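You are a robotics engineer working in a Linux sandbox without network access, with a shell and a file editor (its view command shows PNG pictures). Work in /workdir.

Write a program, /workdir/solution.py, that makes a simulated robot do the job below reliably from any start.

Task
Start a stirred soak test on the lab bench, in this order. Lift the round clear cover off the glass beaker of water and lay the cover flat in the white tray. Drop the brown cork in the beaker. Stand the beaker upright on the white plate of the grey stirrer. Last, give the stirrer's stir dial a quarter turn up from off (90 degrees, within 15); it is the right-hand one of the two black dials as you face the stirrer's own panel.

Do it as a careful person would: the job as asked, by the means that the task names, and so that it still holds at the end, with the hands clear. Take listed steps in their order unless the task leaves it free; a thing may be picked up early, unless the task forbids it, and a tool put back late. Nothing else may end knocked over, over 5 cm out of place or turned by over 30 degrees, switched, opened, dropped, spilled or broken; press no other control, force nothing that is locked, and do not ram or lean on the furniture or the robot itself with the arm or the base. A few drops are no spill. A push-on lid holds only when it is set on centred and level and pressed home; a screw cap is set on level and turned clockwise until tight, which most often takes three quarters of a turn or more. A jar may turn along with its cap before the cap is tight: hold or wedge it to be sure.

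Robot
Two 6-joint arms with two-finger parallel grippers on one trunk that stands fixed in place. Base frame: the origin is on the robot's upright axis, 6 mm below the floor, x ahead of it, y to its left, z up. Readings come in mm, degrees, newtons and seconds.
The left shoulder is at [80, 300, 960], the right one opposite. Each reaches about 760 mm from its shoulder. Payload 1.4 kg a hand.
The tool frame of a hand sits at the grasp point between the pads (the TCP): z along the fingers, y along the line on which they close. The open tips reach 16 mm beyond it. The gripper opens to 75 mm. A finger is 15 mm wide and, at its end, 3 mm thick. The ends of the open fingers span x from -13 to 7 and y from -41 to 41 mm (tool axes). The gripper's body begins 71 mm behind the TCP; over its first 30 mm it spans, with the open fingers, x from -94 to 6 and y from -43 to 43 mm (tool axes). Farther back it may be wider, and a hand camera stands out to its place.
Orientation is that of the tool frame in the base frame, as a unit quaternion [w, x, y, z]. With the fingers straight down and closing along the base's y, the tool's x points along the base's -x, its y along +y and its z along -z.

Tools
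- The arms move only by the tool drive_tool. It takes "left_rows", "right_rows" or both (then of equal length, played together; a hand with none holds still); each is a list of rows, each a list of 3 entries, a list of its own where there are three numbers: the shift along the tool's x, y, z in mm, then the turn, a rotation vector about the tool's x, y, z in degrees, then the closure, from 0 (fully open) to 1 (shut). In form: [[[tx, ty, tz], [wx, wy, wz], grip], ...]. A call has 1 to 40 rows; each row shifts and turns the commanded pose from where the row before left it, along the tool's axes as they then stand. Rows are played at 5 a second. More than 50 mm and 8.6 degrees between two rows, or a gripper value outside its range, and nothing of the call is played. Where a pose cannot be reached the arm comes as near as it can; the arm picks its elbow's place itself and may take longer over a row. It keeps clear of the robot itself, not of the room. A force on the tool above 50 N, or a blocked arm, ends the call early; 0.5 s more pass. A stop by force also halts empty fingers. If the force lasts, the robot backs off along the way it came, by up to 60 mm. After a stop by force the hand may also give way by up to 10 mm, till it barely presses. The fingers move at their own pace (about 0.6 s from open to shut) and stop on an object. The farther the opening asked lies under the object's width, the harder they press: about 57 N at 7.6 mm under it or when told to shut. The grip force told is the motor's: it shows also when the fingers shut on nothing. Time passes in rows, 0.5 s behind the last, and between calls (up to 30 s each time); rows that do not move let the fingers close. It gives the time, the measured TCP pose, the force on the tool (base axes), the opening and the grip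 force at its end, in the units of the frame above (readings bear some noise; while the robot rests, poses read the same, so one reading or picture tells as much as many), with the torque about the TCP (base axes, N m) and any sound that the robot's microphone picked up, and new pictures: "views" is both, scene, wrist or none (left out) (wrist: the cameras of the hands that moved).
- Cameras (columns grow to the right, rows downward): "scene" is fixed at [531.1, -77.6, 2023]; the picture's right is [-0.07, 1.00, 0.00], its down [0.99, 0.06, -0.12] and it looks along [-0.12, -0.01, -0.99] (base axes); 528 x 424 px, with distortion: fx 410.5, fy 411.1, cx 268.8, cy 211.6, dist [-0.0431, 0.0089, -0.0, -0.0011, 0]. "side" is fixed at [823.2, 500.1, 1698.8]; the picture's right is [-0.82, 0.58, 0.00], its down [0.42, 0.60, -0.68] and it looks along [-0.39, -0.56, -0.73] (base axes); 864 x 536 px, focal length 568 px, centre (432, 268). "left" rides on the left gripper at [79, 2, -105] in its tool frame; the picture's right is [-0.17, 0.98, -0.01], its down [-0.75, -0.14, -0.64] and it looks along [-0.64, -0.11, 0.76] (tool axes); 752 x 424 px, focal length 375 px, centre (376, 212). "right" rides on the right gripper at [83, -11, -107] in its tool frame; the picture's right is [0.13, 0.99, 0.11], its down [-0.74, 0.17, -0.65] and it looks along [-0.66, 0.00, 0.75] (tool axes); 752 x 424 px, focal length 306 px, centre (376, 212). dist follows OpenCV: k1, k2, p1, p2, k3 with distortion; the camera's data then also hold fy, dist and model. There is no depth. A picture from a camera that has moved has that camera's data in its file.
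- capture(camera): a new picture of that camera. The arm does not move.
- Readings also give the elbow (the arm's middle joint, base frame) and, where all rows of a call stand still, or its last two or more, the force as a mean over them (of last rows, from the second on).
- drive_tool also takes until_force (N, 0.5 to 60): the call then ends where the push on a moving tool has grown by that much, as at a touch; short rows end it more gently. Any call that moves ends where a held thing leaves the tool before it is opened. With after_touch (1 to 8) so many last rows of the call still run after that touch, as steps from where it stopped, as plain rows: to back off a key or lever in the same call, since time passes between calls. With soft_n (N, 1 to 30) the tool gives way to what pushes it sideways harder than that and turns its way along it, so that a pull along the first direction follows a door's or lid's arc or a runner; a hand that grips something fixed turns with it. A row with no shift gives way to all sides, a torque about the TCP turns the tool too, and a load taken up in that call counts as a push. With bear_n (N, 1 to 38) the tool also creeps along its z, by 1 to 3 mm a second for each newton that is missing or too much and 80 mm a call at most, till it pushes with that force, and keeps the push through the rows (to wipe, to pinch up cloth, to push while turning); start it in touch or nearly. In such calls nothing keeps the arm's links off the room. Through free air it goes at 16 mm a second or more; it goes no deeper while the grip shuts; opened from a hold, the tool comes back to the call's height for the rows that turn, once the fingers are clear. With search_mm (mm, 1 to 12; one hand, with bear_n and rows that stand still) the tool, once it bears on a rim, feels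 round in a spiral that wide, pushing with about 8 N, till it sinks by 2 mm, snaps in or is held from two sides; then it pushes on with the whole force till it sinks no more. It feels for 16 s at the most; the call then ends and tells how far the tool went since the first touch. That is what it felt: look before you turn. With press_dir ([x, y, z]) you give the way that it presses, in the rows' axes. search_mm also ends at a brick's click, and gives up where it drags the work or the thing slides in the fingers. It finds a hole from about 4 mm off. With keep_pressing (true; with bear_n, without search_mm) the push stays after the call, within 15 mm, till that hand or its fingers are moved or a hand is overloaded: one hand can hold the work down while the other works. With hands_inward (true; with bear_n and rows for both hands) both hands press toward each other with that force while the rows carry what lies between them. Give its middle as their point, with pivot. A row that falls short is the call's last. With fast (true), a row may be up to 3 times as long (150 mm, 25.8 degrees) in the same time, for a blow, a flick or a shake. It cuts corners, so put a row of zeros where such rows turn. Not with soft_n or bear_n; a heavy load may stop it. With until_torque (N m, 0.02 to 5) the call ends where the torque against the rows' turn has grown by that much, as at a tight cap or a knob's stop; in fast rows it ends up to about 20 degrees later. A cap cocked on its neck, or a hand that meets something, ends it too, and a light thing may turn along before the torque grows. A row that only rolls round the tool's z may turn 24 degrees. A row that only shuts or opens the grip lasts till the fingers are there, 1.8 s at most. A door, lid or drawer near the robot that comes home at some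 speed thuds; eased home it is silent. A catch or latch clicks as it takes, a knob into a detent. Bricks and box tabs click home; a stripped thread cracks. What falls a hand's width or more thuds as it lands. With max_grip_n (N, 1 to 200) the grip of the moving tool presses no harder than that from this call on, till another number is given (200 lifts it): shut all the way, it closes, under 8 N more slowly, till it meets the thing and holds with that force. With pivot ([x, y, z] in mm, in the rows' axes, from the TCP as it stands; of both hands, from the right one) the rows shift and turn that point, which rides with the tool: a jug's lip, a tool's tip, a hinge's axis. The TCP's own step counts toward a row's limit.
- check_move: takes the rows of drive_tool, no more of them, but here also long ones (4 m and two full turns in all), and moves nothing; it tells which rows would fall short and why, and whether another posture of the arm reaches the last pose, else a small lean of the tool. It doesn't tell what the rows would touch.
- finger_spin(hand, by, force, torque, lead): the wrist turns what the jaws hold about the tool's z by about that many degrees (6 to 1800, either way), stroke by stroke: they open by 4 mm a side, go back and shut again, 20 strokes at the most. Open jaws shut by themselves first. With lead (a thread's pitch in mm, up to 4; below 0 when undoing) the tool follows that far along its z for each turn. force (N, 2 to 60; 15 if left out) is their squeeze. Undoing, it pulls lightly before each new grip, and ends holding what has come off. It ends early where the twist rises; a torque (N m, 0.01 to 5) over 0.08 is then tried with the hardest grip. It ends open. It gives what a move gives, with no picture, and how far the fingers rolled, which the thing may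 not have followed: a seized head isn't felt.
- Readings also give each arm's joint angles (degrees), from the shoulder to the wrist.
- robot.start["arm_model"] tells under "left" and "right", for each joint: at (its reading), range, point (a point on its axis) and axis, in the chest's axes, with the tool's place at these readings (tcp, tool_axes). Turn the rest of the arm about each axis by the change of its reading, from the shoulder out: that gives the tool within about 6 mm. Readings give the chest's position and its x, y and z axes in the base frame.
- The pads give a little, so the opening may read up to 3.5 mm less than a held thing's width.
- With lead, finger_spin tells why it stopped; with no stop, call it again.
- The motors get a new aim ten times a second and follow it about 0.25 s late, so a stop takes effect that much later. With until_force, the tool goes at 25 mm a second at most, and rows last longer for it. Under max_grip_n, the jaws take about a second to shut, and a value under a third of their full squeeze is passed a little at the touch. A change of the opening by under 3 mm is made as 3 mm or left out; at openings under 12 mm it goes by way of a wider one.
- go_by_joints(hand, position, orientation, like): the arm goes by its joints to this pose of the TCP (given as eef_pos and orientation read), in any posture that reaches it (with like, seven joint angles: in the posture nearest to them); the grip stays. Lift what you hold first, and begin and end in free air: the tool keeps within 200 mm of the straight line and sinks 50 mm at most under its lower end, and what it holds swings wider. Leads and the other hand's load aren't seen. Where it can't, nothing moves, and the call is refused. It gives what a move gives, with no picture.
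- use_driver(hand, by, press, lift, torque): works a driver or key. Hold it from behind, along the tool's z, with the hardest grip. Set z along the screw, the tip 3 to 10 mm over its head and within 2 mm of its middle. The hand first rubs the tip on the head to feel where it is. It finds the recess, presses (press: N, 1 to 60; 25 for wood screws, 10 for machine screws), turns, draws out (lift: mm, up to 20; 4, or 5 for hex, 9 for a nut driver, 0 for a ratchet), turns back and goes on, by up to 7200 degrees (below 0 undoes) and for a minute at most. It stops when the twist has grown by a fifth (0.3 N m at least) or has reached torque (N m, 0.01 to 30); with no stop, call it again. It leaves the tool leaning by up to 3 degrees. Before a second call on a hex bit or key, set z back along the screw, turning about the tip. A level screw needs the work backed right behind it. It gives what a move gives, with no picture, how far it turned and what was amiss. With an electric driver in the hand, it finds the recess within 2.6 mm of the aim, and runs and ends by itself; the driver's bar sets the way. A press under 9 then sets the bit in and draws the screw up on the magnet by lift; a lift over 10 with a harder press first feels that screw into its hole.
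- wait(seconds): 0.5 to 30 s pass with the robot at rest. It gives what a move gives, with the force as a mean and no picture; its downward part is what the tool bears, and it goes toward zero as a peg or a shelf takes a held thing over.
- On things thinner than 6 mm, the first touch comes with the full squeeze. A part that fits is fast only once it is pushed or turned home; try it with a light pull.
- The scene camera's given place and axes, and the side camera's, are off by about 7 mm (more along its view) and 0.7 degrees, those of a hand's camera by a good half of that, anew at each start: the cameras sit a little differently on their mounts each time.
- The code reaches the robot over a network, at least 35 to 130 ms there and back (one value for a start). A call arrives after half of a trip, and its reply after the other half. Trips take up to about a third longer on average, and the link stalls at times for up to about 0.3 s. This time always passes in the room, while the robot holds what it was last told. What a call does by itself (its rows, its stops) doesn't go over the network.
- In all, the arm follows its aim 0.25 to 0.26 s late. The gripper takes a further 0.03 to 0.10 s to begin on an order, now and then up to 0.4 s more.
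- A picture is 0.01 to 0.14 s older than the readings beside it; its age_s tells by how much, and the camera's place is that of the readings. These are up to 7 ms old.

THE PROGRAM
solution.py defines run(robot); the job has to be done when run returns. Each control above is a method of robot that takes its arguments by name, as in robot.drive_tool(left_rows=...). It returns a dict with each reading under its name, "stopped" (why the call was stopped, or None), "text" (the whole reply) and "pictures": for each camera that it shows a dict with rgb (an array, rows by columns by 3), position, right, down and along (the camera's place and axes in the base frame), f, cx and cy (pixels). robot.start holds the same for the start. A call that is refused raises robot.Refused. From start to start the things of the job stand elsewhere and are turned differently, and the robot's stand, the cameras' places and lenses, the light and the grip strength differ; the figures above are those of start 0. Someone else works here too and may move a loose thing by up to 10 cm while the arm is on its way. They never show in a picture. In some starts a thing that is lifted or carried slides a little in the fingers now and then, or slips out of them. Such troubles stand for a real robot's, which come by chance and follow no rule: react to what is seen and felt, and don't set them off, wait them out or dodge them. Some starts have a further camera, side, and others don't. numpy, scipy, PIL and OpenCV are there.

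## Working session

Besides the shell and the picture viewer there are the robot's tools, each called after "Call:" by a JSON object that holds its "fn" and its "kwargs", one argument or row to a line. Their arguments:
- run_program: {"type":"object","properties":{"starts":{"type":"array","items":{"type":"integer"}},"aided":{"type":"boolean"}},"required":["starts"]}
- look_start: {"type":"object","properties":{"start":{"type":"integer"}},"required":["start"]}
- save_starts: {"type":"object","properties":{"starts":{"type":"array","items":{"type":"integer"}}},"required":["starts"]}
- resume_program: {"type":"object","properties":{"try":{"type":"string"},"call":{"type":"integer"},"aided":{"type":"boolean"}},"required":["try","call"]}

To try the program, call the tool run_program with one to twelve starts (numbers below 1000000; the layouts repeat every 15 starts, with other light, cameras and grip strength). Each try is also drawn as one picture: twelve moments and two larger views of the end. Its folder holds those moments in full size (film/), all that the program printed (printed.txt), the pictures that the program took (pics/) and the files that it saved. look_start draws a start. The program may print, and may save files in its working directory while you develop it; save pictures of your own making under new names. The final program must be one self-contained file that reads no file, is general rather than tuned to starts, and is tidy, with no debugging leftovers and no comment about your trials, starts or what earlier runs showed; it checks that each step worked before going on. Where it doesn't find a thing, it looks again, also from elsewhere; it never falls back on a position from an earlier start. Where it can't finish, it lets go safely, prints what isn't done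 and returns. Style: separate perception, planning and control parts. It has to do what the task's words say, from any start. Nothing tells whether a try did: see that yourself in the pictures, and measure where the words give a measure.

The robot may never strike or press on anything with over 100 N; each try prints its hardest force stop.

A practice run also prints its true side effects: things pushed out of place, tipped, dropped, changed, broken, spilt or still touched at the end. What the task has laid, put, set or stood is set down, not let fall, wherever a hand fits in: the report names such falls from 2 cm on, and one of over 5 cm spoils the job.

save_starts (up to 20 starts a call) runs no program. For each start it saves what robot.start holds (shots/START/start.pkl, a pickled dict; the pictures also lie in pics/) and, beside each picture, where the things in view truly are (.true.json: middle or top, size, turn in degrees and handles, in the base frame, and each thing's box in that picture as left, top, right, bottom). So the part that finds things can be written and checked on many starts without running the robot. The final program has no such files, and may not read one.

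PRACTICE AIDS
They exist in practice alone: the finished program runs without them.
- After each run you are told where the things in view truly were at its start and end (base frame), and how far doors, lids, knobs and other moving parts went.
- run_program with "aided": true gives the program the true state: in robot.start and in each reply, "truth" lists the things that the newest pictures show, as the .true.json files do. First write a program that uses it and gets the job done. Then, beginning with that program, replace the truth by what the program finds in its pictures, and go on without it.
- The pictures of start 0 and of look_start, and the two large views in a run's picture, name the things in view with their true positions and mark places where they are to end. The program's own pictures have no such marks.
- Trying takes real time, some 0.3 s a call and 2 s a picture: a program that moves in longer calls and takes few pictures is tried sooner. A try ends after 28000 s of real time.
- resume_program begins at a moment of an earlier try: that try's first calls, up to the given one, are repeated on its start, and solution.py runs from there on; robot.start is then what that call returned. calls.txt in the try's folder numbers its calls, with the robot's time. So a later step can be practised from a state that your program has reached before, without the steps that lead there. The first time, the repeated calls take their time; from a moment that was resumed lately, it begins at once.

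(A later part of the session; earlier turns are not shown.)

Call:
{"fn": "run_program", "kwargs": {
  "starts": [0,3,12],
  "aided": true
}}

```text
start 0: the program ran to its end; ended at 9 s after 5 calls; force stops 0; side effects: none; picture: runs/007_start0/film.png
truly, at the start (base frame, mm): sample pot lid middle [644.0, -151.0, 1038.0], turned -174.0 degrees; white weighing tray top [582.0, -381.0, 939.0], turned 99.0 degrees; agglomerate cork middle [606.0, 256.0, 947.0], turned 173.0 degrees; lab beaker middle [646.0, -151.0, 985.0], turned -174.0 degrees; plate top [698.0, 51.0, 1040.0], turned -98.0 degrees; stirrer plate stir dial middle [527.0, 28.0, 987.0], turned to 0.0 degrees (shut 0.0, open 180.0); stirrer plate heat dial middle [541.0, 122.0, 987.0], turned to 270.0 degrees (shut 270.0, open 0.0); lab bottle middle [618.0, 432.0, 1003.0], turned -48.0 degrees; weighing tray middle [582.0, -381.0, 951.0], turned 99.0 degrees; wet bench left drawer middle [693.0, 346.0, 816.0], slid to 0.0 (shut 0.0, open 350.0); wet bench right drawer middle [613.0, -313.0, 816.0], slid to -0.0 (shut 0.0, open 350.0); cap middle [618.0, 432.0, 1064.0], turned -48.0 degrees; water jug middle [490.0, -572.0, 1012.0], turned -57.0 degrees; stirrer plate middle [682.0, 53.0, 988.0], turned -98.0 degrees; sponge middle [675.0, 632.0, 952.0]
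truly, at the end (base frame, mm): sample pot lid middle [644.0, -151.0, 1038.0], turned -174.0 degrees; white weighing tray top [582.0, -381.0, 939.0], turned 99.0 degrees; agglomerate cork middle [606.0, 256.0, 947.0], turned 173.0 degrees; lab beaker middle [646.0, -151.0, 985.0], turned -174.0 degrees; plate top [698.0, 51.0, 1040.0], turned -98.0 degrees; stirrer plate stir dial middle [527.0, 28.0, 987.0], turned to 0.0 degrees (shut 0.0, open 180.0); stirrer plate heat dial middle [541.0, 122.0, 987.0], turned to 270.0 degrees (shut 270.0, open 0.0); water jug middle [490.0, -572.0, 1012.0], turned -57.0 degrees; cap middle [618.0, 432.0, 1064.0], turned -48.0 degrees; weighing tray middle [582.0, -381.0, 951.0], turned 99.0 degrees; lab bottle middle [618.0, 432.0, 1003.0], turned -48.0 degrees
truly, parts that move: stirrer plate stir dial turns from 0 (shut) to 180 (open) degrees: 0 at the start, 0 to 0 on the way, 0 at the end; stirrer plate heat dial turns from 270 (shut) to 0 (open) degrees: 270 at the start, 270 to 270 on the way, 270 at the end; wet bench left drawer slides from 0 (shut) to 350 (open) mm: 0 at the start, 0 to 0 on the way, 0 at the end; wet bench right drawer slides from 0 (shut) to 350 (open) mm: -0 at the start, -0 to -0 on the way, -0 at the end
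EXC <run_path>.Setback: no hand has the reach and the room to pinch the cover

start 3: the program ran to its end; ended at 72 s after 32 calls; force stops 0; side effects: the hand isn't clear of table agglo; picture: runs/007_start3/film.png
truly, at the start (base frame, mm): sample pot lid middle [489.0, -512.0, 1059.0], turned 146.0 degrees; white weighing tray top [258.0, -638.0, 958.0], turned -119.0 degrees; agglomerate cork middle [680.0, -145.0, 967.0], turned 140.0 degrees; lab beaker middle [491.0, -513.0, 1005.0], turned 146.0 degrees; plate top [637.0, -387.0, 1062.0], turned -137.0 degrees; stirrer plate stir dial middle [486.0, -297.0, 1008.0], turned to 0.0 degrees (shut 0.0, open 180.0); weighing tray middle [258.0, -638.0, 970.0], turned -119.0 degrees; wet bench right drawer middle [373.0, -638.0, 833.0], slid to -0.0 (shut 0.0, open 357.0); water jug middle [120.0, -807.0, 1031.0], turned 177.0 degrees; stirrer plate heat dial middle [556.0, -231.0, 1008.0], turned to 270.0 degrees (shut 270.0, open 0.0); stirrer plate middle [625.0, -374.0, 1008.0], turned -137.0 degrees
truly, at the end (base frame, mm): sample pot lid middle [264.0, -640.0, 961.0], turned 112.0 degrees; white weighing tray top [258.0, -638.0, 958.0], turned -119.0 degrees; agglomerate cork middle [680.0, -145.0, 967.0], turned 140.0 degrees; lab beaker middle [491.0, -513.0, 1005.0], turned 146.0 degrees; plate top [637.0, -387.0, 1062.0], turned -137.0 degrees; stirrer plate stir dial middle [486.0, -297.0, 1008.0], turned to 0.0 degrees (shut 0.0, open 180.0); stirrer plate heat dial middle [556.0, -231.0, 1008.0], turned to 270.0 degrees (shut 270.0, open 0.0); lab bottle middle [785.0, 8.0, 1028.0], turned -80.0 degrees; wet bench left drawer middle [805.0, -116.0, 833.0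], slid to 0.0 (shut 0.0, open 357.0); cap middle [785.0, 8.0, 1094.0], turned -80.0 degrees; stirrer plate middle [625.0, -374.0, 1008.0], turned -137.0 degrees; sponge middle [924.0, 137.0, 972.0]; measuring cylinder middle [1047.0, 25.0, 1100.0], turned -174.0 degrees
truly, parts that move: stirrer plate stir dial turns from 0 (shut) to 180 (open) degrees: 0 at the start, 0 to 0 on the way, 0 at the end; wet bench right drawer slides from 0 (shut) to 357 (open) mm: -0 at the start, -0 to -0 on the way, -0 at the end; stirrer plate heat dial turns from 270 (shut) to 0 (open) degrees: 270 at the start, 270 to 270 on the way, 270 at the end; lab balance tare button slides from 0 (shut) to 2 (open) mm: -0 at the start, -0 to -0 on the way, -0 at the end; wet bench left drawer slides from 0 (shut) to 357 (open) mm: 0 at the start, 0 to 0 on the way, 0 at the end
EXC <run_path>.Setback: the cork isn't where it was

start 12: the program ran to its end; ended at 170 s after 86 calls; force stops 0; side effects: none; picture: runs/007_start12/film.png
truly, at the start (base frame, mm): sample pot lid middle [668.0, 83.0, 919.0], turned -160.0 degrees; white weighing tray top [709.0, -160.0, 831.0], turned 0.0 degrees; agglomerate cork middle [557.0, 439.0, 838.0], turned -174.0 degrees; lab beaker middle [669.0, 84.0, 872.0], turned -160.0 degrees; plate top [678.0, 273.0, 922.0], turned -73.0 degrees; stirrer plate stir dial middle [548.0, 190.0, 874.0], turned to 0.0 degrees (shut 0.0, open 180.0); stirrer plate heat dial middle [524.0, 271.0, 874.0], turned to 270.0 degrees (shut 270.0, open 0.0); stirrer plate middle [664.0, 269.0, 874.0], turned -73.0 degrees; water jug middle [700.0, -338.0, 893.0], turned -49.0 degrees; lab bottle middle [539.0, 587.0, 889.0], turned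 -143.0 degrees; cap middle [539.0, 587.0, 944.0], turned -143.0 degrees; weighing tray middle [709.0, -160.0, 841.0], turned 0.0 degrees; wet bench left drawer middle [615.0, 535.0, 720.0], slid to 0.0 (shut 0.0, open 313.0); soak jar middle [652.0, -566.0, 878.0], turned -109.0 degrees; wet bench right drawer middle [676.0, -57.0, 720.0], slid to -0.0 (shut 0.0, open 313.0)
truly, at the end (base frame, mm): sample pot lid middle [717.0, -160.0, 833.0], turned -180.0 degrees; white weighing tray top [709.0, -160.0, 831.0], turned 0.0 degrees; agglomerate cork middle [680.0, 277.0, 947.0], turned 173.0 degrees; lab beaker middle [680.0, 272.0, 966.0], turned 174.0 degrees; plate top [678.0, 273.0, 922.0], turned -73.0 degrees; stirrer plate stir dial middle [548.0, 190.0, 874.0], turned to 90.2 degrees (shut 0.0, open 180.0); stirrer plate heat dial middle [524.0, 271.0, 874.0], turned to 270.0 degrees (shut 270.0, open 0.0); cap middle [539.0, 587.0, 944.0], turned -143.0 degrees
truly, parts that move: stirrer plate stir dial turns from 0 (shut) to 180 (open) degrees: 0 at the start, 0 to 90.5 on the way, 90.2 at the end; stirrer plate heat dial turns from 270 (shut) to 0 (open) degrees: 270 at the start, 270 to 270 on the way, 270 at the end; wet bench left drawer slides from 0 (shut) to 313 (open) mm: 0 at the start, 0 to 0 on the way, 0 at the end; wet bench right drawer slides from 0 (shut) to 313 (open) mm: -0 at the start, -0 to -0 on the way, -0 at the end; lab balance tare button slides from 0 (shut) to 2 (open) mm: -0 at the start, -0 to -0 on the way, -0 at the end; lab balance side door slides from 0 (shut) to 102 (open) mm: 0 at the start, 0 to 0 on the way, 0 at the end
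```

```bash
cd /workdir && ls && wc -l src/* && cat src/a_geom.py src/b_fit.py
```

```text
cal.py
cal2.py
cal3.py
cal4.py
cal5.py
cal6.py
cal7.py
cams.pkl
dev.py
fm.py
mk.sh
ov.py
pics
runs
sh.pkl
shots
solution.py
src
start0
t1.py
t10.py
t2.py
t3.py
t4.py
t5.py
t6.py
t7.py
t8.py
t9.py
tr.py
v
vw.py
  215 src/a_geom.py
  262 src/b_fit.py
  281 src/c_world.py
  222 src/d_find.py
  246 src/e_plan.py
  100 src/f_control.py
  150 src/g_job.py
   69 src/kin.py
   21 src/x1.py
   38 src/x2.py
   13 src/x3.py
   44 src/xarm.py
   70 src/z_debug.py
 1731 total
"""Start a stirred soak test: uncover the beaker, add the cork, stand the beaker on the stirrer, turn the stir dial.

Lengths are in mm and angles in degrees, in the robot's base frame unless another frame is named.
The parts, in order: geometry, perception, planning, control, and the job's steps.
"""
from collections import namedtuple
from itertools import product, takewhile

import cv2
import numpy as np
from scipy.spatial.transform import Rotation

# ======================================================================================================
# Geometry
# ======================================================================================================

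AHEAD, LEFT, UP = np.eye(3)
FLAT = np.array([1.0, 1.0, 0.0])
HANDS = ("left", "right")


def norm(vector):
    return float(np.linalg.norm(vector))


def unit(vector):
    return np.asarray(vector, float) / max(norm(vector), 1e-12)


def spin(vector):
    """Rotation matrix of a rotation vector."""
    return cv2.Rodrigues(np.radians(np.asarray(vector, float)))[0]


def spin_of(matrix):
    """Rotation vector of a rotation matrix."""
    return np.degrees(Rotation.from_matrix(matrix).as_rotvec())


def bearing(vector):
    return float(np.degrees(np.arctan2(vector[1], vector[0])))


def heading(yaw):
    return spin(UP * yaw)[:, 0]


def wrapped(angle, period=360.0):
    return (angle + period / 2) % period - period / 2


def tool_axes(yaw, pitch, roll=0.0):
    """Fingers pointing along yaw and dipping by pitch. With no roll they close level, the camera beneath them."""
    return spin(UP * yaw) @ spin(LEFT * (90 + pitch)) @ spin(UP * roll)


class Pose:
    """A frame: its origin p and its axes, the columns of R."""

    def __init__(self, p=(0, 0, 0), R=np.eye(3)):
        self.p, self.R = np.array(p, float), np.array(R, float)

    def __matmul__(self, other):
        return Pose(self.p + self.R @ other.p, self.R @ other.R)

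    def __add__(self, shift):
        return Pose(self.p + shift, self.R)

    def __call__(self, points):
        return np.asarray(points, float) @ self.R.T + self.p

    def local(self, points):
        return (np.asarray(points, float) - self.p) @ self.R

    def inverse(self):
        return Pose(-self.p @ self.R, self.R.T)

    def advanced(self, distance):
        return self + self.R[:, 2] * distance

    def nudged(self, twist):
        """Shifted by twist[:3] and turned by twist[3:], in its own axes."""
        return self @ Pose(twist[:3], spin(twist[3:]))

    def swung(self, vector, pivot):
        """Turned by a rotation vector about a point."""
        turn = spin(vector)
        return Pose(pivot + turn @ (self.p - pivot), turn @ self.R)

    def toward(self, other, share):
        return Pose(self.p + share * (other.p - self.p), self.R @ spin(share * spin_of(self.R.T @ other.R)))


class Kinematics:
    """An arm with a slewing base, three pitch joints and a wrist that yaws and rolls."""

    def __init__(self, model, chest):
        self.used = np.flatnonzero(np.any(model["axis"], axis=1))
        self.rest = np.array(model["at"])[self.used]
        self.limits = np.array(model["range"])[self.used]
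        self.points = np.array(model["point"])[self.used] + chest
        self.axes = np.array([unit(model["axis"][joint]) for joint in self.used])
        axes = Rotation.from_matrix(np.transpose(model["tool_axes"])).as_matrix()
        self.tool = Pose(np.add(model["tcp"], chest), axes)
        links = self.links([0, 0, 90, 0, 90, 0])
        points = [link(point) for link, point in zip(links, self.points)]
        axes = [link.R @ axis for link, axis in zip(links, self.axes)]
        wrist = points[5] + axes[5] * ((points[4] - points[5]) @ axes[5])
        self.base = points[0]
        self.shoulder = complex(points[1][0] - points[0][0], points[1][2])
        self.upper, self.fore, self.palm = (complex(*(b - a)[::2]) for a, b in zip(points[1:4], points[2:4] + [wrist]))
        self.wrist = (links[-1] @ self.tool).local(wrist)
        self.senses = np.sign([axes[0][2], axes[4][2], axes[5][0]])

    def links(self, angles):
        """How each link has moved from where the model has it."""
        links = [Pose()]
        for point, axis, change in zip(self.points, self.axes, angles - self.rest):
            turn = spin(axis * change)
            links.append(links[-1] @ Pose(point - turn @ point, turn))
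        return links[1:]

    def forward(self, angles):
        return self.links(angles)[-1] @ self.tool

    def inverse(self, pose):
        """Joint angles for a pose of the tool, with the elbow up; None if it is too far."""
        wrist = pose(self.wrist)
        slew = bearing(wrist - self.base)
        across, _, along = pose.R.T @ spin(UP * slew)
        pitch = np.arctan2(-along[2], along[0])
        beneath = np.array([-np.sin(pitch), 0.0, -np.cos(pitch)])
        yaw = np.degrees(np.arcsin(np.clip(along[1], -1, 1)))
        roll = np.degrees(np.arctan2(np.linalg.det([beneath, across, along]), beneath @ across))
        span = complex(norm((wrist - self.base)[:2]), wrist[2]) - self.shoulder - self.palm * np.exp(-1j * pitch)
        upper, fore = abs(self.upper), abs(self.fore)
        cosine = (abs(span) ** 2 - upper ** 2 - fore ** 2) / (2 * upper * fore)
        if abs(cosine) > 1:
            return None
        bend = np.arccos(cosine)
        shoulder = np.angle(self.upper / span * (upper + fore * np.exp(-1j * bend)))
        elbow = bend - np.angle(self.upper / self.fore)
        pitches = np.degrees([shoulder, elbow + np.pi / 2, pitch - shoulder - elbow])
        return np.array([slew * self.senses[0], *pitches, 90 + yaw * self.senses[1], roll * self.senses[2]])


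def oblong(length, width, z=0.0, corner=0.0):
    """A level ring of points round a rectangle, counterclockwise, with rounded corners if asked."""
    signs = np.array([[1, 1], [-1, 1], [-1, -1], [1, -1]])
    steps = np.array([0, 30, 60, 90] if corner else [0])
    angles = np.radians(90 * np.arange(4)[:, None] + steps).ravel()
    centres = np.repeat(signs * [length / 2 - corner, width / 2 - corner], len(steps), axis=0)
    return np.column_stack([centres + corner * np.c_[np.cos(angles), np.sin(angles)], np.full(len(angles), z)])


def circle(radius, z=0.0, count=48):
    angles = np.arange(count) * 2 * np.pi / count
    return np.column_stack([radius * np.cos(angles), radius * np.sin(angles), np.full(count, z)])


class Solid:
    """The convex body between two rings of points, with what a picture shows of it.

    tone names the colour channel that sets it off and the sign of the step into it (0: either way).
    shown names the edges to look for: first and last ring, sides, and creases that face the camera.
    """

    def __init__(self, first, last, tone=("light", 0), shown="first last sides", clear=False):
        self.points = np.vstack([first, last])
        self.count, self.tone, self.shown, self.clear = len(first), tone, shown, clear

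    def placed(self, pose, scale=1.0):
        return Solid(*np.split(pose(self.points * scale), 2), self.tone, self.shown, self.clear)

    def planes(self):
        """Outward normals and offsets of the side faces, then of the two ends."""
        first, last = np.split(self.points, 2)
        normals = np.cross(np.roll(last, -1, 0) - first, last - np.roll(first, -1, 0))
        ends = [np.cross(ring - ring[0], np.roll(ring, -1, 0) - ring[0]).sum(0) for ring in (first, last)]
        normals = np.vstack([normals, *ends])
        anchors = np.vstack([(first + last + np.roll(first + last, -1, 0)) / 4, first.mean(0), last.mean(0)])
        outward = np.sign(np.sum(normals * (anchors - self.points.mean(0)), 1))
        normals *= (outward / np.linalg.norm(normals, axis=1))[:, None]
        return normals, np.sum(normals * anchors, 1)

    def distance(self, points):
        """How far points lie outside of it, at least; below zero inside."""
        normals, offsets = self.planes()
        return (points @ normals.T - offsets).max(-1)

    def hides(self, eye, points, slack=3.0):
        normals, offsets = self.planes()
        rates = (points - eye) @ normals.T + 1e-9
        shares = (offsets - normals @ eye) / rates
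        enters, leaves = np.where(rates < 0, shares, 0).max(1), np.where(rates > 0, shares, np.inf).min(1)
        return (enters < leaves) & ((1 - enters) * np.linalg.norm(points - eye, axis=1) > slack)

    def edges(self, eye):
        """The shown edges as pairs of indices into its points, and which of them lie on its outline."""
        normals, offsets = self.planes()
        facing, n = normals @ eye > offsets, self.count
        this, following = np.arange(n), (np.arange(n) + 1) % n
        groups = {"first": (this, following, facing[:n], facing[n]),
                  "last": (this + n, following + n, facing[:n], facing[n + 1]),
                  "sides": (following, following + n, facing[:n], facing[following])}
        pairs, outline = [np.zeros((0, 2), int)], [np.zeros(0, bool)]
        for name, (a, b, one, other) in groups.items():
            if name in self.shown:
                sharp = "creases" in self.shown and (name != "sides" or n < 8)
                drawn = (one != other) | (sharp & (one | self.clear))
                pairs.append(np.c_[a, b][drawn])
                outline.append((one != other)[drawn])
        return np.vstack(pairs), np.concatenate(outline)


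# ======================================================================================================
# Perception: cameras, and fitting solids to the edges in their pictures
# ======================================================================================================

class Edges:
    """An image's light, yellow and red channels and their slopes, in units of a clear edge."""

    CLEAR_EDGE = {"light": 0.016, "yellow": 0.007, "red": 0.02}
    SECTORS = 12

    def __init__(self, rgb):
        self.rgb = np.asarray(rgb)
        self.size = np.array(self.rgb.shape[1::-1])
        red, green, blue = cv2.split(cv2.GaussianBlur(self.rgb.astype(np.float32), (0, 0), 0.7))
        light = (red + green + blue) / 3 + 40
        self.channels = {"light": 2 * np.sqrt(light / np.median(light)),
                         "yellow": cv2.GaussianBlur(((red + green) / 2 - blue) / light, (0, 0), 0.8),
                         "red": cv2.GaussianBlur((red - (green + blue) / 2) / light, (0, 0), 0.6)}
        self.slopes = {name: np.dstack([cv2.Scharr(plane, -1, 1, 0), cv2.Scharr(plane, -1, 0, 1)])
                       / (32 * self.CLEAR_EDGE[name]) for name, plane in self.channels.items()}
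        self.maps = {}

    def brown(self):
        """The pixels that are clearly redder than their surroundings."""
        return cv2.blur(self.channels["red"], (3, 3)) - cv2.blur(self.channels["red"], (61, 61)) > 0.08

    def edge_map(self, channel, signed, tolerance):
        """Per direction and pixel of the half-size picture: how well an edge that faces this way fits there."""
        key = channel, signed, tolerance
        if key not in self.maps:
            slope = self.slopes[channel]
            layers = []
            for angle in np.arange(self.SECTORS) * 2 * np.pi / self.SECTORS:
                if not signed and angle >= np.pi - 1e-6:
                    layers += layers
                    break
                cosine, sine = np.float32([np.cos(angle), np.sin(angle)])
                across, along = slope[..., 0] * cosine + slope[..., 1] * sine, slope[..., 1] * cosine - slope[..., 0] * sine
                strength = np.maximum((across if signed else np.abs(across)) - 1.5 * np.abs(along), 0)
                layer = cv2.resize(strength / (strength + 1), None, fx=0.5, fy=0.5, interpolation=cv2.INTER_AREA)
                reach = int(tolerance / 4)
                layer = cv2.dilate(layer, cv2.getStructuringElement(cv2.MORPH_ELLIPSE, (2 * reach + 1,) * 2))
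                layers.append(cv2.GaussianBlur(layer, (0, 0), tolerance / 4))
            self.maps[key] = np.array(layers)
        return self.maps[key]


class Picture(Edges):
    """A camera's image with its lens and its pose as read."""

    def __init__(self, data):
        super().__init__(data["rgb"])
        axes = Rotation.from_matrix(np.column_stack([data["right"], data["down"], data["along"]])).as_matrix()
        self.pose = Pose(data["position"], axes)
        self.focal = np.array([data["f"], data.get("fy", data["f"])])
        self.centre = np.array([data["cx"], data["cy"]]) - 0.5
        self.distortion = data.get("dist")

    def project(self, camera, points):
        """Pixels of points as seen from a camera pose."""
        local = camera.local(points)
        flat = local[..., :2] / np.maximum(local[..., 2:], 5.0)
        if self.distortion is not None:
            k1, k2, p1, p2, k3 = self.distortion
            r2 = np.minimum(np.sum(flat ** 2, -1, keepdims=True), 2.0)
            flat = flat * (1 + r2 * (k1 + r2 * (k2 + r2 * k3)) + 2 * flat @ [[p2], [p1]]) + r2 * [p2, p1]
        return flat * self.focal + self.centre

    def ray(self, camera, pixel):
        flat = (np.asarray(pixel, float) - self.centre) / self.focal
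        if self.distortion is not None:
            flat = cv2.undistortPoints(flat.reshape(1, 1, 2), np.eye(3), np.asarray(self.distortion, float)).ravel()
        return unit(camera.R @ [*flat, 1.0])


def sample(image, pixels, border=cv2.BORDER_REPLICATE):
    """An image's values at a 2-D array of pixels."""
    return cv2.remap(image, pixels.astype(np.float32), None, cv2.INTER_LINEAR, borderMode=border)


class Belief:
    """Named groups of numbers with one joint Gaussian uncertainty."""

    def __init__(self, mean=(), covariance=np.zeros((0, 0)), slots=()):
        self.mean, self.covariance, self.slots = np.array(mean, float), covariance.copy(), dict(slots)

    def __contains__(self, name):
        return name in self.slots

    def __getitem__(self, name):
        return self.mean[self.slots[name]]

    def shifted(self, indices=(), change=0.0):
        other = Belief(self.mean, self.covariance, self.slots)
        other.mean[list(indices)] += change
        return other

    def indices(self, names):
        return np.concatenate([self.slots[name] for name in dict.fromkeys(names)])

    def spread(self, name):
        return np.sqrt(np.diag(self.covariance)[self.slots[name]])

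    def set(self, name, values, spread):
        """Add a group, or forget what was known of it."""
        if name not in self.slots:
            self.slots[name] = len(self.mean) + np.arange(len(values))
            self.mean, self.covariance = np.pad(self.mean, (0, len(values))), np.pad(self.covariance, (0, len(values)))
        slot = self.slots[name]
        self.mean[slot] = values
        self.covariance[slot, :] = self.covariance[:, slot] = 0
        self.loosen(name, spread)

    def loosen(self, name, spread):
        slot = self.slots[name]
        self.covariance[slot, slot] += np.square(spread) + 1e-12
        return self

    def fade(self, name, kept, spread):
        """Let a group drift back toward zero with this spread, keeping a share of what it was."""
        slot = self.slots[name]
        self.mean[slot] *= kept
        self.covariance[slot, :] *= kept
        self.covariance[:, slot] *= kept
        self.loosen(name, np.sqrt(1 - kept ** 2) * np.asarray(spread))

    def informed(self, indices, rows, misses):
        """The belief after measurements rows @ change = misses, each of unit noise."""
        weight, linked = rows.T @ rows, self.covariance[:, indices]
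        gain = linked @ np.linalg.inv(np.eye(len(indices)) + weight @ linked[indices])
        covariance = self.covariance - gain @ weight @ linked.T
        return Belief(self.mean + gain @ rows.T @ misses, (covariance + covariance.T) / 2, self.slots)


class Outline:
    """Points along the edges that a view should show of some things, and how they move with the belief."""

    def __init__(self, view, belief, names, indices=(), spacing=4.0):
        picture, camera = view.picture, view.camera(belief)
        solids = [(name, solid) for name in names for solid in view.solids(belief, name)]
        screens = [solid for name in view.screens if name not in names for solid in view.solids(belief, name)]
        screens += [solid for name, solid in solids if name in view.screens]
        points = np.vstack([solid.points for _, solid in solids])
        pixels, in_front = picture.project(camera, points), camera.local(points)[:, 2] > 10
        parts, start = [], 0
        for index, (name, solid) in enumerate(solids):
            pairs, outer = solid.edges(camera.p)
            pairs += start
            spans = pixels[pairs[:, 1]] - pixels[pairs[:, 0]]
            lengths = np.minimum(np.linalg.norm(spans, axis=1), 600) * in_front[pairs].all(1)
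            marks = np.arange(spacing / 2, lengths.sum(), spacing)
            edge = np.searchsorted(np.cumsum(lengths), marks)
            share = ((np.cumsum(lengths)[edge] - marks) / lengths[edge])[:, None]
            a, b = pairs[edge].T
            spots = share * pixels[a] + (1 - share) * pixels[b]
            normals = spans[edge] @ [[0, 1], [-1, 0]] / np.linalg.norm(spans[edge], axis=1, keepdims=True)
            middle = pixels[start:start + len(solid.points)].mean(0)
            normals *= np.where(np.sum(normals * (middle - spots), 1) * (solid.tone[1] or 1) < 0, -1, 1)[:, None]
            seen = view.shows(name, spots)
            near = share / camera.local(points[a])[:, 2:], (1 - share) / camera.local(points[b])[:, 2:]
            places = (near[0] * points[a] + near[1] * points[b]) / (near[0] + near[1])
            for screen in screens:
                if screen is not solid and not screen.clear and seen.any():
                    seen &= ~screen.hides(camera.p, places)
            signed = (outer[edge] | solid.clear) & (solid.tone[1] != 0)
            parts.append([part[seen] for part in (a, b, share, spots, normals, signed, np.full(len(a), index))])
            start += len(solid.points)
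        a, b, share, self.spots, self.normals, self.signed, self.solid = map(np.concatenate, zip(*parts))
        self.picture = picture
        self.channel = np.array([solid.tone[0] for _, solid in solids])[self.solid]
        self.pixel_size = camera.local((points[a] + points[b]) / 2)[:, 2] / picture.focal[0]
        self.motion = np.zeros((len(a), 2, len(indices)))
        for column, index in enumerate(indices):
            other = belief.shifted([index], 1e-3)
            moved = np.vstack([solid.points for name in names for solid in view.solids(other, name)])
            change = (picture.project(view.camera(other), moved) - pixels) / 1e-3
            self.motion[..., column] = share * change[a] + (1 - share) * change[b]

    def kinds(self):
        for channel, signed in sorted(set(zip(self.channel, self.signed))):
            yield channel, signed, np.flatnonzero((self.channel == channel) & (self.signed == signed))

    def scores(self, changes, tolerance, most=260):
        """For each row of changes to the belief: about how many of the points come to lie on an edge."""
        total, stride = np.zeros(len(changes)), 1 + len(self.spots) // most
        for channel, signed, which in self.kinds():
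            which, layers = which[::stride], self.picture.edge_map(channel, signed, tolerance)
            angles = np.arctan2(self.normals[which, 1], self.normals[which, 0])
            sector = np.rint(angles * len(layers) / (2 * np.pi)).astype(int) % len(layers)
            cells = ((self.spots[which, :, None] + self.motion[which] @ changes.T + 0.5) / 2).astype(int)
            column, row = np.clip(cells[:, 0], 0, layers.shape[2] - 1), np.clip(cells[:, 1], 0, layers.shape[1] - 1)
            total += stride * layers[sector[:, None], row, column].sum(0)
        return total

    def offsets(self, reach):
        """How far along its normal each point is from the best edge nearby, and that edge's strength (0 to 1)."""
        steps = np.arange(-reach - 0.5, reach + 0.6, 0.5)
        offset, strength = np.zeros((2, len(self.spots)))
        for channel, signed, which in self.kinds():
            normals = self.normals[which, None]
            tangents = normals @ [[0, 1], [-1, 0]]
            line = self.spots[which, None] + steps[:, None] * normals
            slope = np.mean([sample(self.picture.slopes[channel], line + side * tangents) for side in (-2, 0, 2)], 0)
            across, along = np.sum(slope * normals, 2), np.sum(slope * tangents, 2)
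            across = across if signed else np.abs(across)
            before, here, after = across[:, :-2], across[:, 1:-1], across[:, 2:]
            peaks = np.maximum(here - np.abs(along[:, 1:-1]), 0) * (here > before) * (here >= after)
            best = np.arange(len(which)), np.argmax(peaks * np.exp(-(steps[1:-1] / reach) ** 2), 1)
            bend = np.minimum(before[best] - 2 * here[best] + after[best], -1e-9)
            offset[which] = steps[1:-1][best[1]] + np.clip(0.25 * (before[best] - after[best]) / bend, -0.25, 0.25)
            strength[which] = peaks[best] ** 2 / (peaks[best] ** 2 + 0.5)
        return offset, strength

    def support(self):
        """The share of the outline that lies on edges; less where little of it is in view."""
        offset, strength = self.offsets(3.0)
        hits = strength * np.exp(-0.5 * (offset / np.hypot(0.9, 0.5 / self.pixel_size)) ** 2)
        return float(hits.sum() / (len(hits) + 5))


def search(view, belief, names, indices):
    """The change of the belief, within its uncertainty, that lays the things best on the picture's edges."""
    random = np.random.default_rng(0)
    values, vectors = np.linalg.eigh(belief.covariance[np.ix_(indices, indices)])
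    root = vectors * np.sqrt(np.maximum(values, 0))
    outline = Outline(view, belief, names, indices)
    if len(outline.spots) < 8:
        return np.zeros(len(indices))
    effect = outline.motion.reshape(-1, len(indices)) @ root
    values, vectors = np.linalg.eigh(effect.T @ effect / len(outline.spots))
    telling = values >= min(0.1, values[-1])
    travel, basis = np.sqrt(values[telling]), root @ vectors[:, telling]
    crowd = np.vstack([np.zeros(len(travel)), 1.2 * random.standard_normal((5000, len(travel)))])
    for tolerance in [step for step in (16, 8, 4) if step < 1.5 * travel[-1]] + [2]:
        for _ in range(5):
            merit = 0.3 * outline.scores(crowd @ basis.T, tolerance) - 0.5 * np.sum(crowd ** 2, 1)
            elite = crowd[np.argsort(-merit)[:50]]
            parents = elite[random.integers(len(elite), size=(3, 700))]
            jitter = random.standard_normal(parents[0].shape) * np.minimum(0.5, 0.4 * tolerance / travel)
            crowd = np.vstack([elite, parents[0] + random.random((700, 1)) * (0.7 * (parents[1] - parents[2]) + jitter)])
    return basis @ crowd[0]


def fit(view, names, belief, guess):
    """The belief after fitting the named things to a view, searching from a guess, and their outline as it then lies."""
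    indices = belief.indices(view.groups(names))
    current = guess.shifted(indices, search(view, guess, names, indices))
    for reach in (4.0, 3.0, 2.5, 2.0):
        outline = Outline(view, current, names, indices)
        if not len(outline.spots):
            break
        offset, strength = outline.offsets(reach)
        rows = np.einsum("nik,ni->nk", outline.motion, outline.normals)
        misses = offset + rows @ (current.mean - belief.mean)[indices]
        noise = np.hypot(0.5, 0.3 / outline.pixel_size)
        for _ in range(4):
            left = (misses - rows @ (current.mean - belief.mean)[indices]) / (noise * reach / 2)
            weight = np.sqrt(strength / (1 + left ** 2)) / (2.5 * noise)
            current = belief.informed(indices, rows * weight[:, None], misses * weight)
    return current, Outline(view, current, names)
```

```bash
cd /workdir && cat src/c_world.py
```

```text
# ======================================================================================================
# Perception: the things' shapes, and what is known of where they are
# ======================================================================================================

DARK, PALE, PLAIN = ("light", -1), ("light", 1), ("light", 0)
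YELLOW, BLUE, BROWN = ("yellow", 1), ("yellow", -1), ("red", 1)

# Nominal sizes. Each thing's true scale is measured in the pictures.
BENCH_HEIGHT, PLATE_HEIGHT, PLATE_WIDTH = 880.0, 100.0, 175.0
BEAKER_RADIUS, BEAKER_HEIGHT, WATER_RADIUS, WATER_LEVEL = 35.0, 95.0, 32.8, 19.5
COVER_RADIUS, COVER_THICKNESS = 45.0, 4.6
CORK_RADIUS, CORK_LENGTH = 11.8, 44.0
TRAY_FLOOR, TRAY_RIM, TRAY_HEIGHT = 4.0, 7.5, 29.5
KNOB_DEPTH, BAR_DEPTH, BAR_WIDTH = 12.6, 24.6, 7.6
BEVEL = 0.5  # rounded edges show this far inside a thing's size

# The stirrer's frame lies on the bench under the plate's middle, x away from the panel.
# A dial's frame has z out of the panel and x toward the off mark. The stir dial comes first.
HOUSING_SIDE = np.array([[-150.7, 99, 9.3], [-138.9, 99, 86.0], [118.3, 99, 84.5], [118.3, 99, 9.3]])
HOUSING = Solid(HOUSING_SIDE, HOUSING_SIDE * [1, -1, 1])
PLATE = Solid(oblong(PLATE_WIDTH - 1, PLATE_WIDTH - 1, 93.3), oblong(PLATE_WIDTH + 1, PLATE_WIDTH + 1, 98.7), PALE)
DIAL_SEATS = [Pose([-147.9, side, 48.0], spin(LEFT * -81.4)) for side in (-45.2, 45.2)]
DIAL = [Solid(circle(16.7, 0, 24), circle(15.8, KNOB_DEPTH, 24), DARK),
        Solid(oblong(30.7, BAR_WIDTH, KNOB_DEPTH), oblong(30.7, BAR_WIDTH, BAR_DEPTH), DARK, "last sides")]
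POINTER = Solid(oblong(10.4, 2.8, BAR_DEPTH) + 10.1 * AHEAD, oblong(10.4, 2.8, BAR_DEPTH + 0.2) + 10.1 * AHEAD, PALE)
COVER = [Solid(circle(COVER_RADIUS - BEVEL, 0.2), circle(COVER_RADIUS - BEVEL, COVER_THICKNESS - 0.2), tone)
         for tone in (YELLOW, PLAIN)]
GLASS = Solid(circle(BEAKER_RADIUS - BEVEL, 1), circle(BEAKER_RADIUS - BEVEL, BEAKER_HEIGHT - BEVEL))
CORK = Solid(circle(CORK_RADIUS, BEVEL - CORK_LENGTH / 2, 24), circle(CORK_RADIUS, CORK_LENGTH / 2 - BEVEL, 24),
             BROWN).placed(Pose(R=spin(LEFT * 90)))

# Sections of a finger in the tool frame: z, the x of its two flanks, and the y of its pad and its back when shut.
FINGER_SECTIONS = [(14.0, 7.0, -5.8, 0.1, 2.8), (-12.5, 7.0, -28.2, 0.8, 7.4), (-44.0, 7.0, -50.3, 1.6, 20.4),
                   (-52.0, 7.0, -70.0, 3.0, 24.0), (-68.0, 7.0, -85.0, 3.0, 24.0)]
GRIPPER_BODY = Solid(oblong(100, 86, -58) - 44 * AHEAD, oblong(100, 86, -101) - 44 * AHEAD, shown="")
FULL_OPENING, TIP_REACH = 75.0, 16.0


def read_pose(reply, hand):
    return Pose(reply[f"{hand}_eef_pos"], Rotation.from_quat(np.roll(reply[f"{hand}_orientation"], -1)).as_matrix())


def sheet(ring, tone):
    """A flat patch whose whole border shows."""
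    return Solid(ring - 0.1 * UP, ring, tone, "first last", clear=True)


def tray_rim(length, width):
    """The edges of the pale rim round a tray's opening, as (ring, tone). A glaring bench may be paler still."""
    outer = oblong(length + 2 * TRAY_RIM, width + 2 * TRAY_RIM, 0, 14)
    return [(oblong(length, width, 0, 7), DARK), (outer, PALE), (outer, PLAIN)]


def gripper_solids(opening):
    solids = [GRIPPER_BODY]
    for side in (1, -1):
        rings = [np.array([[x, side * (opening / 2 + y), z] for x, y in ((near, pad), (near, back), (far, back), (far, pad))])
                 for z, near, far, pad, back in FINGER_SECTIONS]
        solids += [Solid(a, b, DARK, shown) for a, b, shown in zip(rings, rings[1:], ("first sides", "sides", "", ""))]
    return solids


# For the groups of the belief: how far off a guess from a picture may be, and how little is known without one.
SPREADS = {"room": ([0, 0.015], [15, 0.08]),
           "stirrer": ([5, 5, 2.5], [99, 99, 30]),
           "edge": ([2, 2, 0.5], [99, 99, 30]),
           "tray": ([10, 10, 3, 20, 20, 0], [99, 99, 30, 20, 20, 2]),
           "beaker": ([5, 5, 0, 0, 0, 0], [99, 99, 0, 0, 0, 0]),
           "cover": ([5, 5, 0, 0, 0, 0], [99, 99, 0, 0, 0, 0]),
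           "cork": ([5, 5, 0, 0, 0, 12], [99, 99, 0.4, 0, 0, 40])}


class World:
    """The things' places and sizes and the errors of the cameras and arms, as one belief.

    A loose thing has a pose on its holder: the bench, the plate, the tray, the beaker's rim or a hand.
    Methods that take a belief answer for that one instead of the present one.
    """

    LOOSE = ("beaker", "cover", "cork")
    PLAY = [0.7] * 3 + [0.15] * 3  # the error of the tool's pose that is each posture's own

    def __init__(self, start):
        self.kinematics = {hand: Kinematics(start["arm_model"][hand], np.array(start["chest position"])) for hand in HANDS}
        self.lens = {hand: read_pose(start, hand).inverse() @ Picture(start["pictures"][hand]).pose for hand in HANDS}
        self.angles, self.opening, self.holder, self.clutter = {}, {}, {}, None
        self.belief = Belief()
        self.belief.set("room", [0.0, 1.0], SPREADS["room"][1])
        self.belief.set("dials", [0.0, 0.0], 0.0)
        self.belief.set("sizes", [1.0, 1.0, 1.0, WATER_LEVEL], [0.012, 0.012, 0.025, 1.5])
        for camera in ("scene", "side"):
            self.belief.set(camera, np.zeros(6), [4, 4, 10, 0.5, 0.5, 0.5])
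        for hand in HANDS:
            self.belief.set(f"{hand} mount", np.zeros(6), [2, 2, 5, 0.3, 0.3, 0.3])
            self.belief.set(f"{hand} joints", np.zeros(6), [0.55, 0.25, 0.35, 2.2, 1.3, 2.2])
            self.belief.set(f"{hand} base", np.zeros(3), [9, 5, 3])
            self.belief.set(f"{hand} play", np.zeros(6), self.PLAY)
        self.read(start)

    def read(self, reply):
        """Take in the robot's readings. The tool's pose gives the joint angles more finely than they are told."""
        for hand in HANDS:
            angles = self.kinematics[hand].inverse(read_pose(reply, hand))
            if angles is None:
                angles = np.array(reply[f"{hand}_joint angles"])[self.kinematics[hand].used]
            self.belief.fade(f"{hand} play", np.exp(-norm(angles - self.angles.get(hand, angles)) / 40), self.PLAY)
            self.angles[hand], self.opening[hand] = angles, reply[f"{hand}_opening"]

    def things(self):
        return [name for name in ("stirrer", "edge", "tray", *self.LOOSE) if name in self.holder]

    def stack(self, name):
        """A thing and the cover on it."""
        return [name] + ["cover"] * (name == self.holder.get("cover") == "beaker")

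    def groups(self, name):
        """The groups of the belief that a thing's or a hand's place depends on."""
        if name in HANDS:
            return [f"{name} joints", f"{name} base", f"{name} play"]
        if name in self.LOOSE:
            holder = self.holder[name]
            return [name, "sizes", "room"] + (self.groups(holder) if holder in HANDS + self.LOOSE else [])
        return ["room", "stirrer", "dials"] if name in ("stirrer", "pointer") else ["room", name]

    def scale(self, name="stirrer", belief=None):
        belief = belief or self.belief
        return belief["room"][1] * (belief["sizes"][self.LOOSE.index(name)] if name in self.LOOSE else 1.0)

    def seat(self, holder, belief=None):
        """The frame that the things on a holder are placed in."""
        belief = belief or self.belief
        if holder in HANDS:
            return self.tool(holder, belief=belief)
        if holder == "beaker":
            return self.pose(holder, belief).advanced(BEAKER_HEIGHT * self.scale(holder, belief))
        floor, scale = belief["room"]
        return Pose(UP * (floor + scale * (BENCH_HEIGHT + {"bench": 0.0, "tray": TRAY_FLOOR, "plate": PLATE_HEIGHT}[holder])))

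    def level(self, holder="bench"):
        return self.seat(holder).p[2]

    def pose(self, name, belief=None):
        belief = belief or self.belief
        seat, values = self.seat(self.holder[name], belief), belief[name]
        return seat.nudged(values if name in self.LOOSE else [values[0], values[1], 0, 0, 0, values[2]])

    def dial(self):
        """The stir dial's frame, turned as the dial is."""
        seat = DIAL_SEATS[0]
        return self.pose("stirrer") @ Pose(seat.p * self.scale(), seat.R @ spin(-UP * self.belief["dials"][0]))

    def tool(self, hand, angles=None, belief=None):
        """Where the tool truly is when the motors read these angles."""
        belief = belief or self.belief
        angles = self.angles[hand] if angles is None else angles
        pose = self.kinematics[hand].forward(angles + belief[f"{hand} joints"]) + belief[f"{hand} base"]
        return pose.nudged(belief[f"{hand} play"])

    def motor_angles(self, hand, pose):
        """The readings at which the tool is truly at a pose; None if it is too far."""
        play = Pose().nudged(self.belief[f"{hand} play"])
        angles = self.kinematics[hand].inverse(pose @ play.inverse() + -self.belief[f"{hand} base"])
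        return None if angles is None else angles - self.belief[f"{hand} joints"]

    def put(self, name, holder, pose, spread):
        """Note that a loose thing is now at this pose, on this holder."""
        local = self.seat(holder).inverse() @ pose
        self.holder[name] = holder
        self.belief.set(name, [*local.p, *spin_of(local.R)], spread)

    def freedom(self, name, distance):
        """The spreads with which a thing may have shifted on its holder by about this distance."""
        if self.holder[name] in HANDS:
            return [distance] * 6
        turning = 2.0 * distance * (name == "cork")
        return {"stirrer": [distance, distance, distance / 3],
                "tray": [distance, distance, distance / 2, 0, 0, 0]}.get(name, [distance, distance, 0, 0, 0, turning])

    def solids(self, name, belief=None):
        belief = belief or self.belief
        pose, scale = self.pose("stirrer" if name == "pointer" else name, belief), self.scale(name, belief)
        if name in ("stirrer", "pointer"):
            dials = [seat @ Pose(R=spin(-UP * angle)) for seat, angle in zip(DIAL_SEATS, belief["dials"])]
            parts = [POINTER.placed(dials[0])]
            if name == "stirrer":
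                parts += [POINTER.placed(dials[1]), PLATE, HOUSING] + [part.placed(dial) for dial in dials for part in DIAL]
        elif name == "beaker":
            parts = [GLASS, sheet(circle(WATER_RADIUS, belief["sizes"][3]), BLUE)]
        elif name == "tray":
            (length, width, height), scale = belief[name][3:], 1.0
            parts = [sheet(ring + height * UP, tone) for ring, tone in tray_rim(length, width)]
            parts.append(Solid(*(oblong(length + TRAY_RIM, width + TRAY_RIM, z, 10) for z in (0, height - 3)), DARK, "first",
                               clear=self.holder.get("cover") in ("tray", *HANDS)))
        elif name == "edge":
            parts = [Solid(*[[[0, y, 0], [3000, y, 0], [3000, y, -1]] for y in (start, start + 50)], shown="sides", clear=True)
                     for start in range(-400, 400, 50)]
        else:
            parts = COVER if name == "cover" else [CORK]
        return [part.placed(pose, scale) for part in parts]


class View:
    """One picture, with the robot as it stood when the picture was taken."""

    def __init__(self, world, source, data):
        self.world, self.source, self.picture = world, source, Picture(data)
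        self.angles = dict(world.angles)
        self.free = np.ones(self.picture.rgb.shape[:2], np.uint8)
        if source in HANDS:
            self.mount = world.kinematics[source].forward(self.angles[source]).inverse() @ self.picture.pose
            self.gripper = gripper_solids(world.opening[source])
            self.free[self.silhouette(world.belief, source, 5)] = 0
        camera = self.camera(world.belief)
        for hand in set(HANDS) - {source}:
            centres, radii = arm_balls(world, hand, self.angles[hand], world.opening[hand])
            for pixel, radius, depth in zip(self.picture.project(camera, centres), radii, camera.local(centres)[:, 2]):
                if depth > 100:
                    cv2.circle(self.free, pixel.astype(int).tolist(), int((radius + 12) * self.picture.focal[0] / depth), 0, -1)

    @property
    def screens(self):
        """The things that can hide one another."""
        return [name for name in self.world.things() if name != "edge"] + [self.source] * (self.source in HANDS)

    def camera(self, belief):
        if self.source in HANDS:
            tool = self.world.tool(self.source, self.angles[self.source], belief)
            return (tool @ self.mount).nudged(belief[f"{self.source} mount"])
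        return self.picture.pose.nudged(belief[self.source])

    def groups(self, names):
        own = [f"{self.source} mount", *self.world.groups(self.source)] if self.source in HANDS else [self.source]
        return own + [group for name in names for group in self.world.groups(name)]

    def solids(self, belief, name):
        if name == self.source:
            tool = self.world.tool(name, self.angles[name], belief)
            return [solid.placed(tool) for solid in self.gripper]
        return self.world.solids(name, belief)

    def shows(self, name, pixels):
        """Which pixels lie in the picture and clear of the robot."""
        column, row = np.clip(pixels, 0, self.picture.size - 1).astype(int).T
        return np.all((pixels > 3) & (pixels < self.picture.size - 4), 1) & ((self.free[row, column] > 0) | (name == self.source))

    def silhouette(self, belief, name, margin=0):
        """The pixels that a thing covers, with a margin round it."""
        mask = np.zeros(self.picture.rgb.shape[:2], np.uint8)
        for solid in self.solids(belief, name):
            corners = np.rint(self.picture.project(self.camera(belief), solid.points)).astype(np.int32)
            cv2.fillConvexPoly(mask, cv2.convexHull(corners), 1)
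        return cv2.dilate(mask, np.ones((2 * margin + 1,) * 2, np.uint8)) > 0


def hand_balls(opening):
    """Balls that wrap the fingers and the gripper's body, in the tool frame."""
    sections = np.array(FINGER_SECTIONS)
    sections[0, 0] = TIP_REACH - 1
    shares = np.linspace(0, len(sections) - 1, 9)
    sections = np.column_stack([np.interp(shares, np.arange(len(sections)), column) for column in sections.T])
    points = [[x, side * (opening / 2 + back), z] for z, near, far, _, back in sections
              for x in np.linspace(near, far, 4) for side in (1, -1)]
    points += [[x, y, z] for x in np.linspace(-94, 6, 5) for y in (-43, 0, 43) for z in (-71, -101)]
    return np.array(points), np.ones(len(points))


def arm_balls(world, hand, angles, opening):
    """Centres and radii of balls that wrap an arm, with its hand and that hand's camera."""
    kinematics, tool = world.kinematics[hand], world.tool(hand, angles)
    links = kinematics.links(angles + world.belief[f"{hand} joints"])
    _, shoulder, elbow, wrist, motor, _ = (link(point) + world.belief[f"{hand} base"]
                                           for link, point in zip(links, kinematics.points))
    centres, radii = hand_balls(opening)
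    camera, hub = tool(world.lens[hand].advanced(-12).p), tool(kinematics.wrist)
    neck = hub + 42 * tool.R[:, 2]
    rods = [(shoulder, elbow, 45, 6), (elbow, wrist, 42, 7), (wrist, hub, 42, 3), (hub, motor, 42, 2), (hub, neck, 34, 3),
            (neck, camera, 7, 8), (camera, camera, 15, 1)]
    return (np.vstack([tool(centres)] + [np.linspace(start, end, count) for start, end, _, count in rods]),
            np.concatenate([radii] + [np.full(count, radius) for _, _, radius, count in rods]))
```

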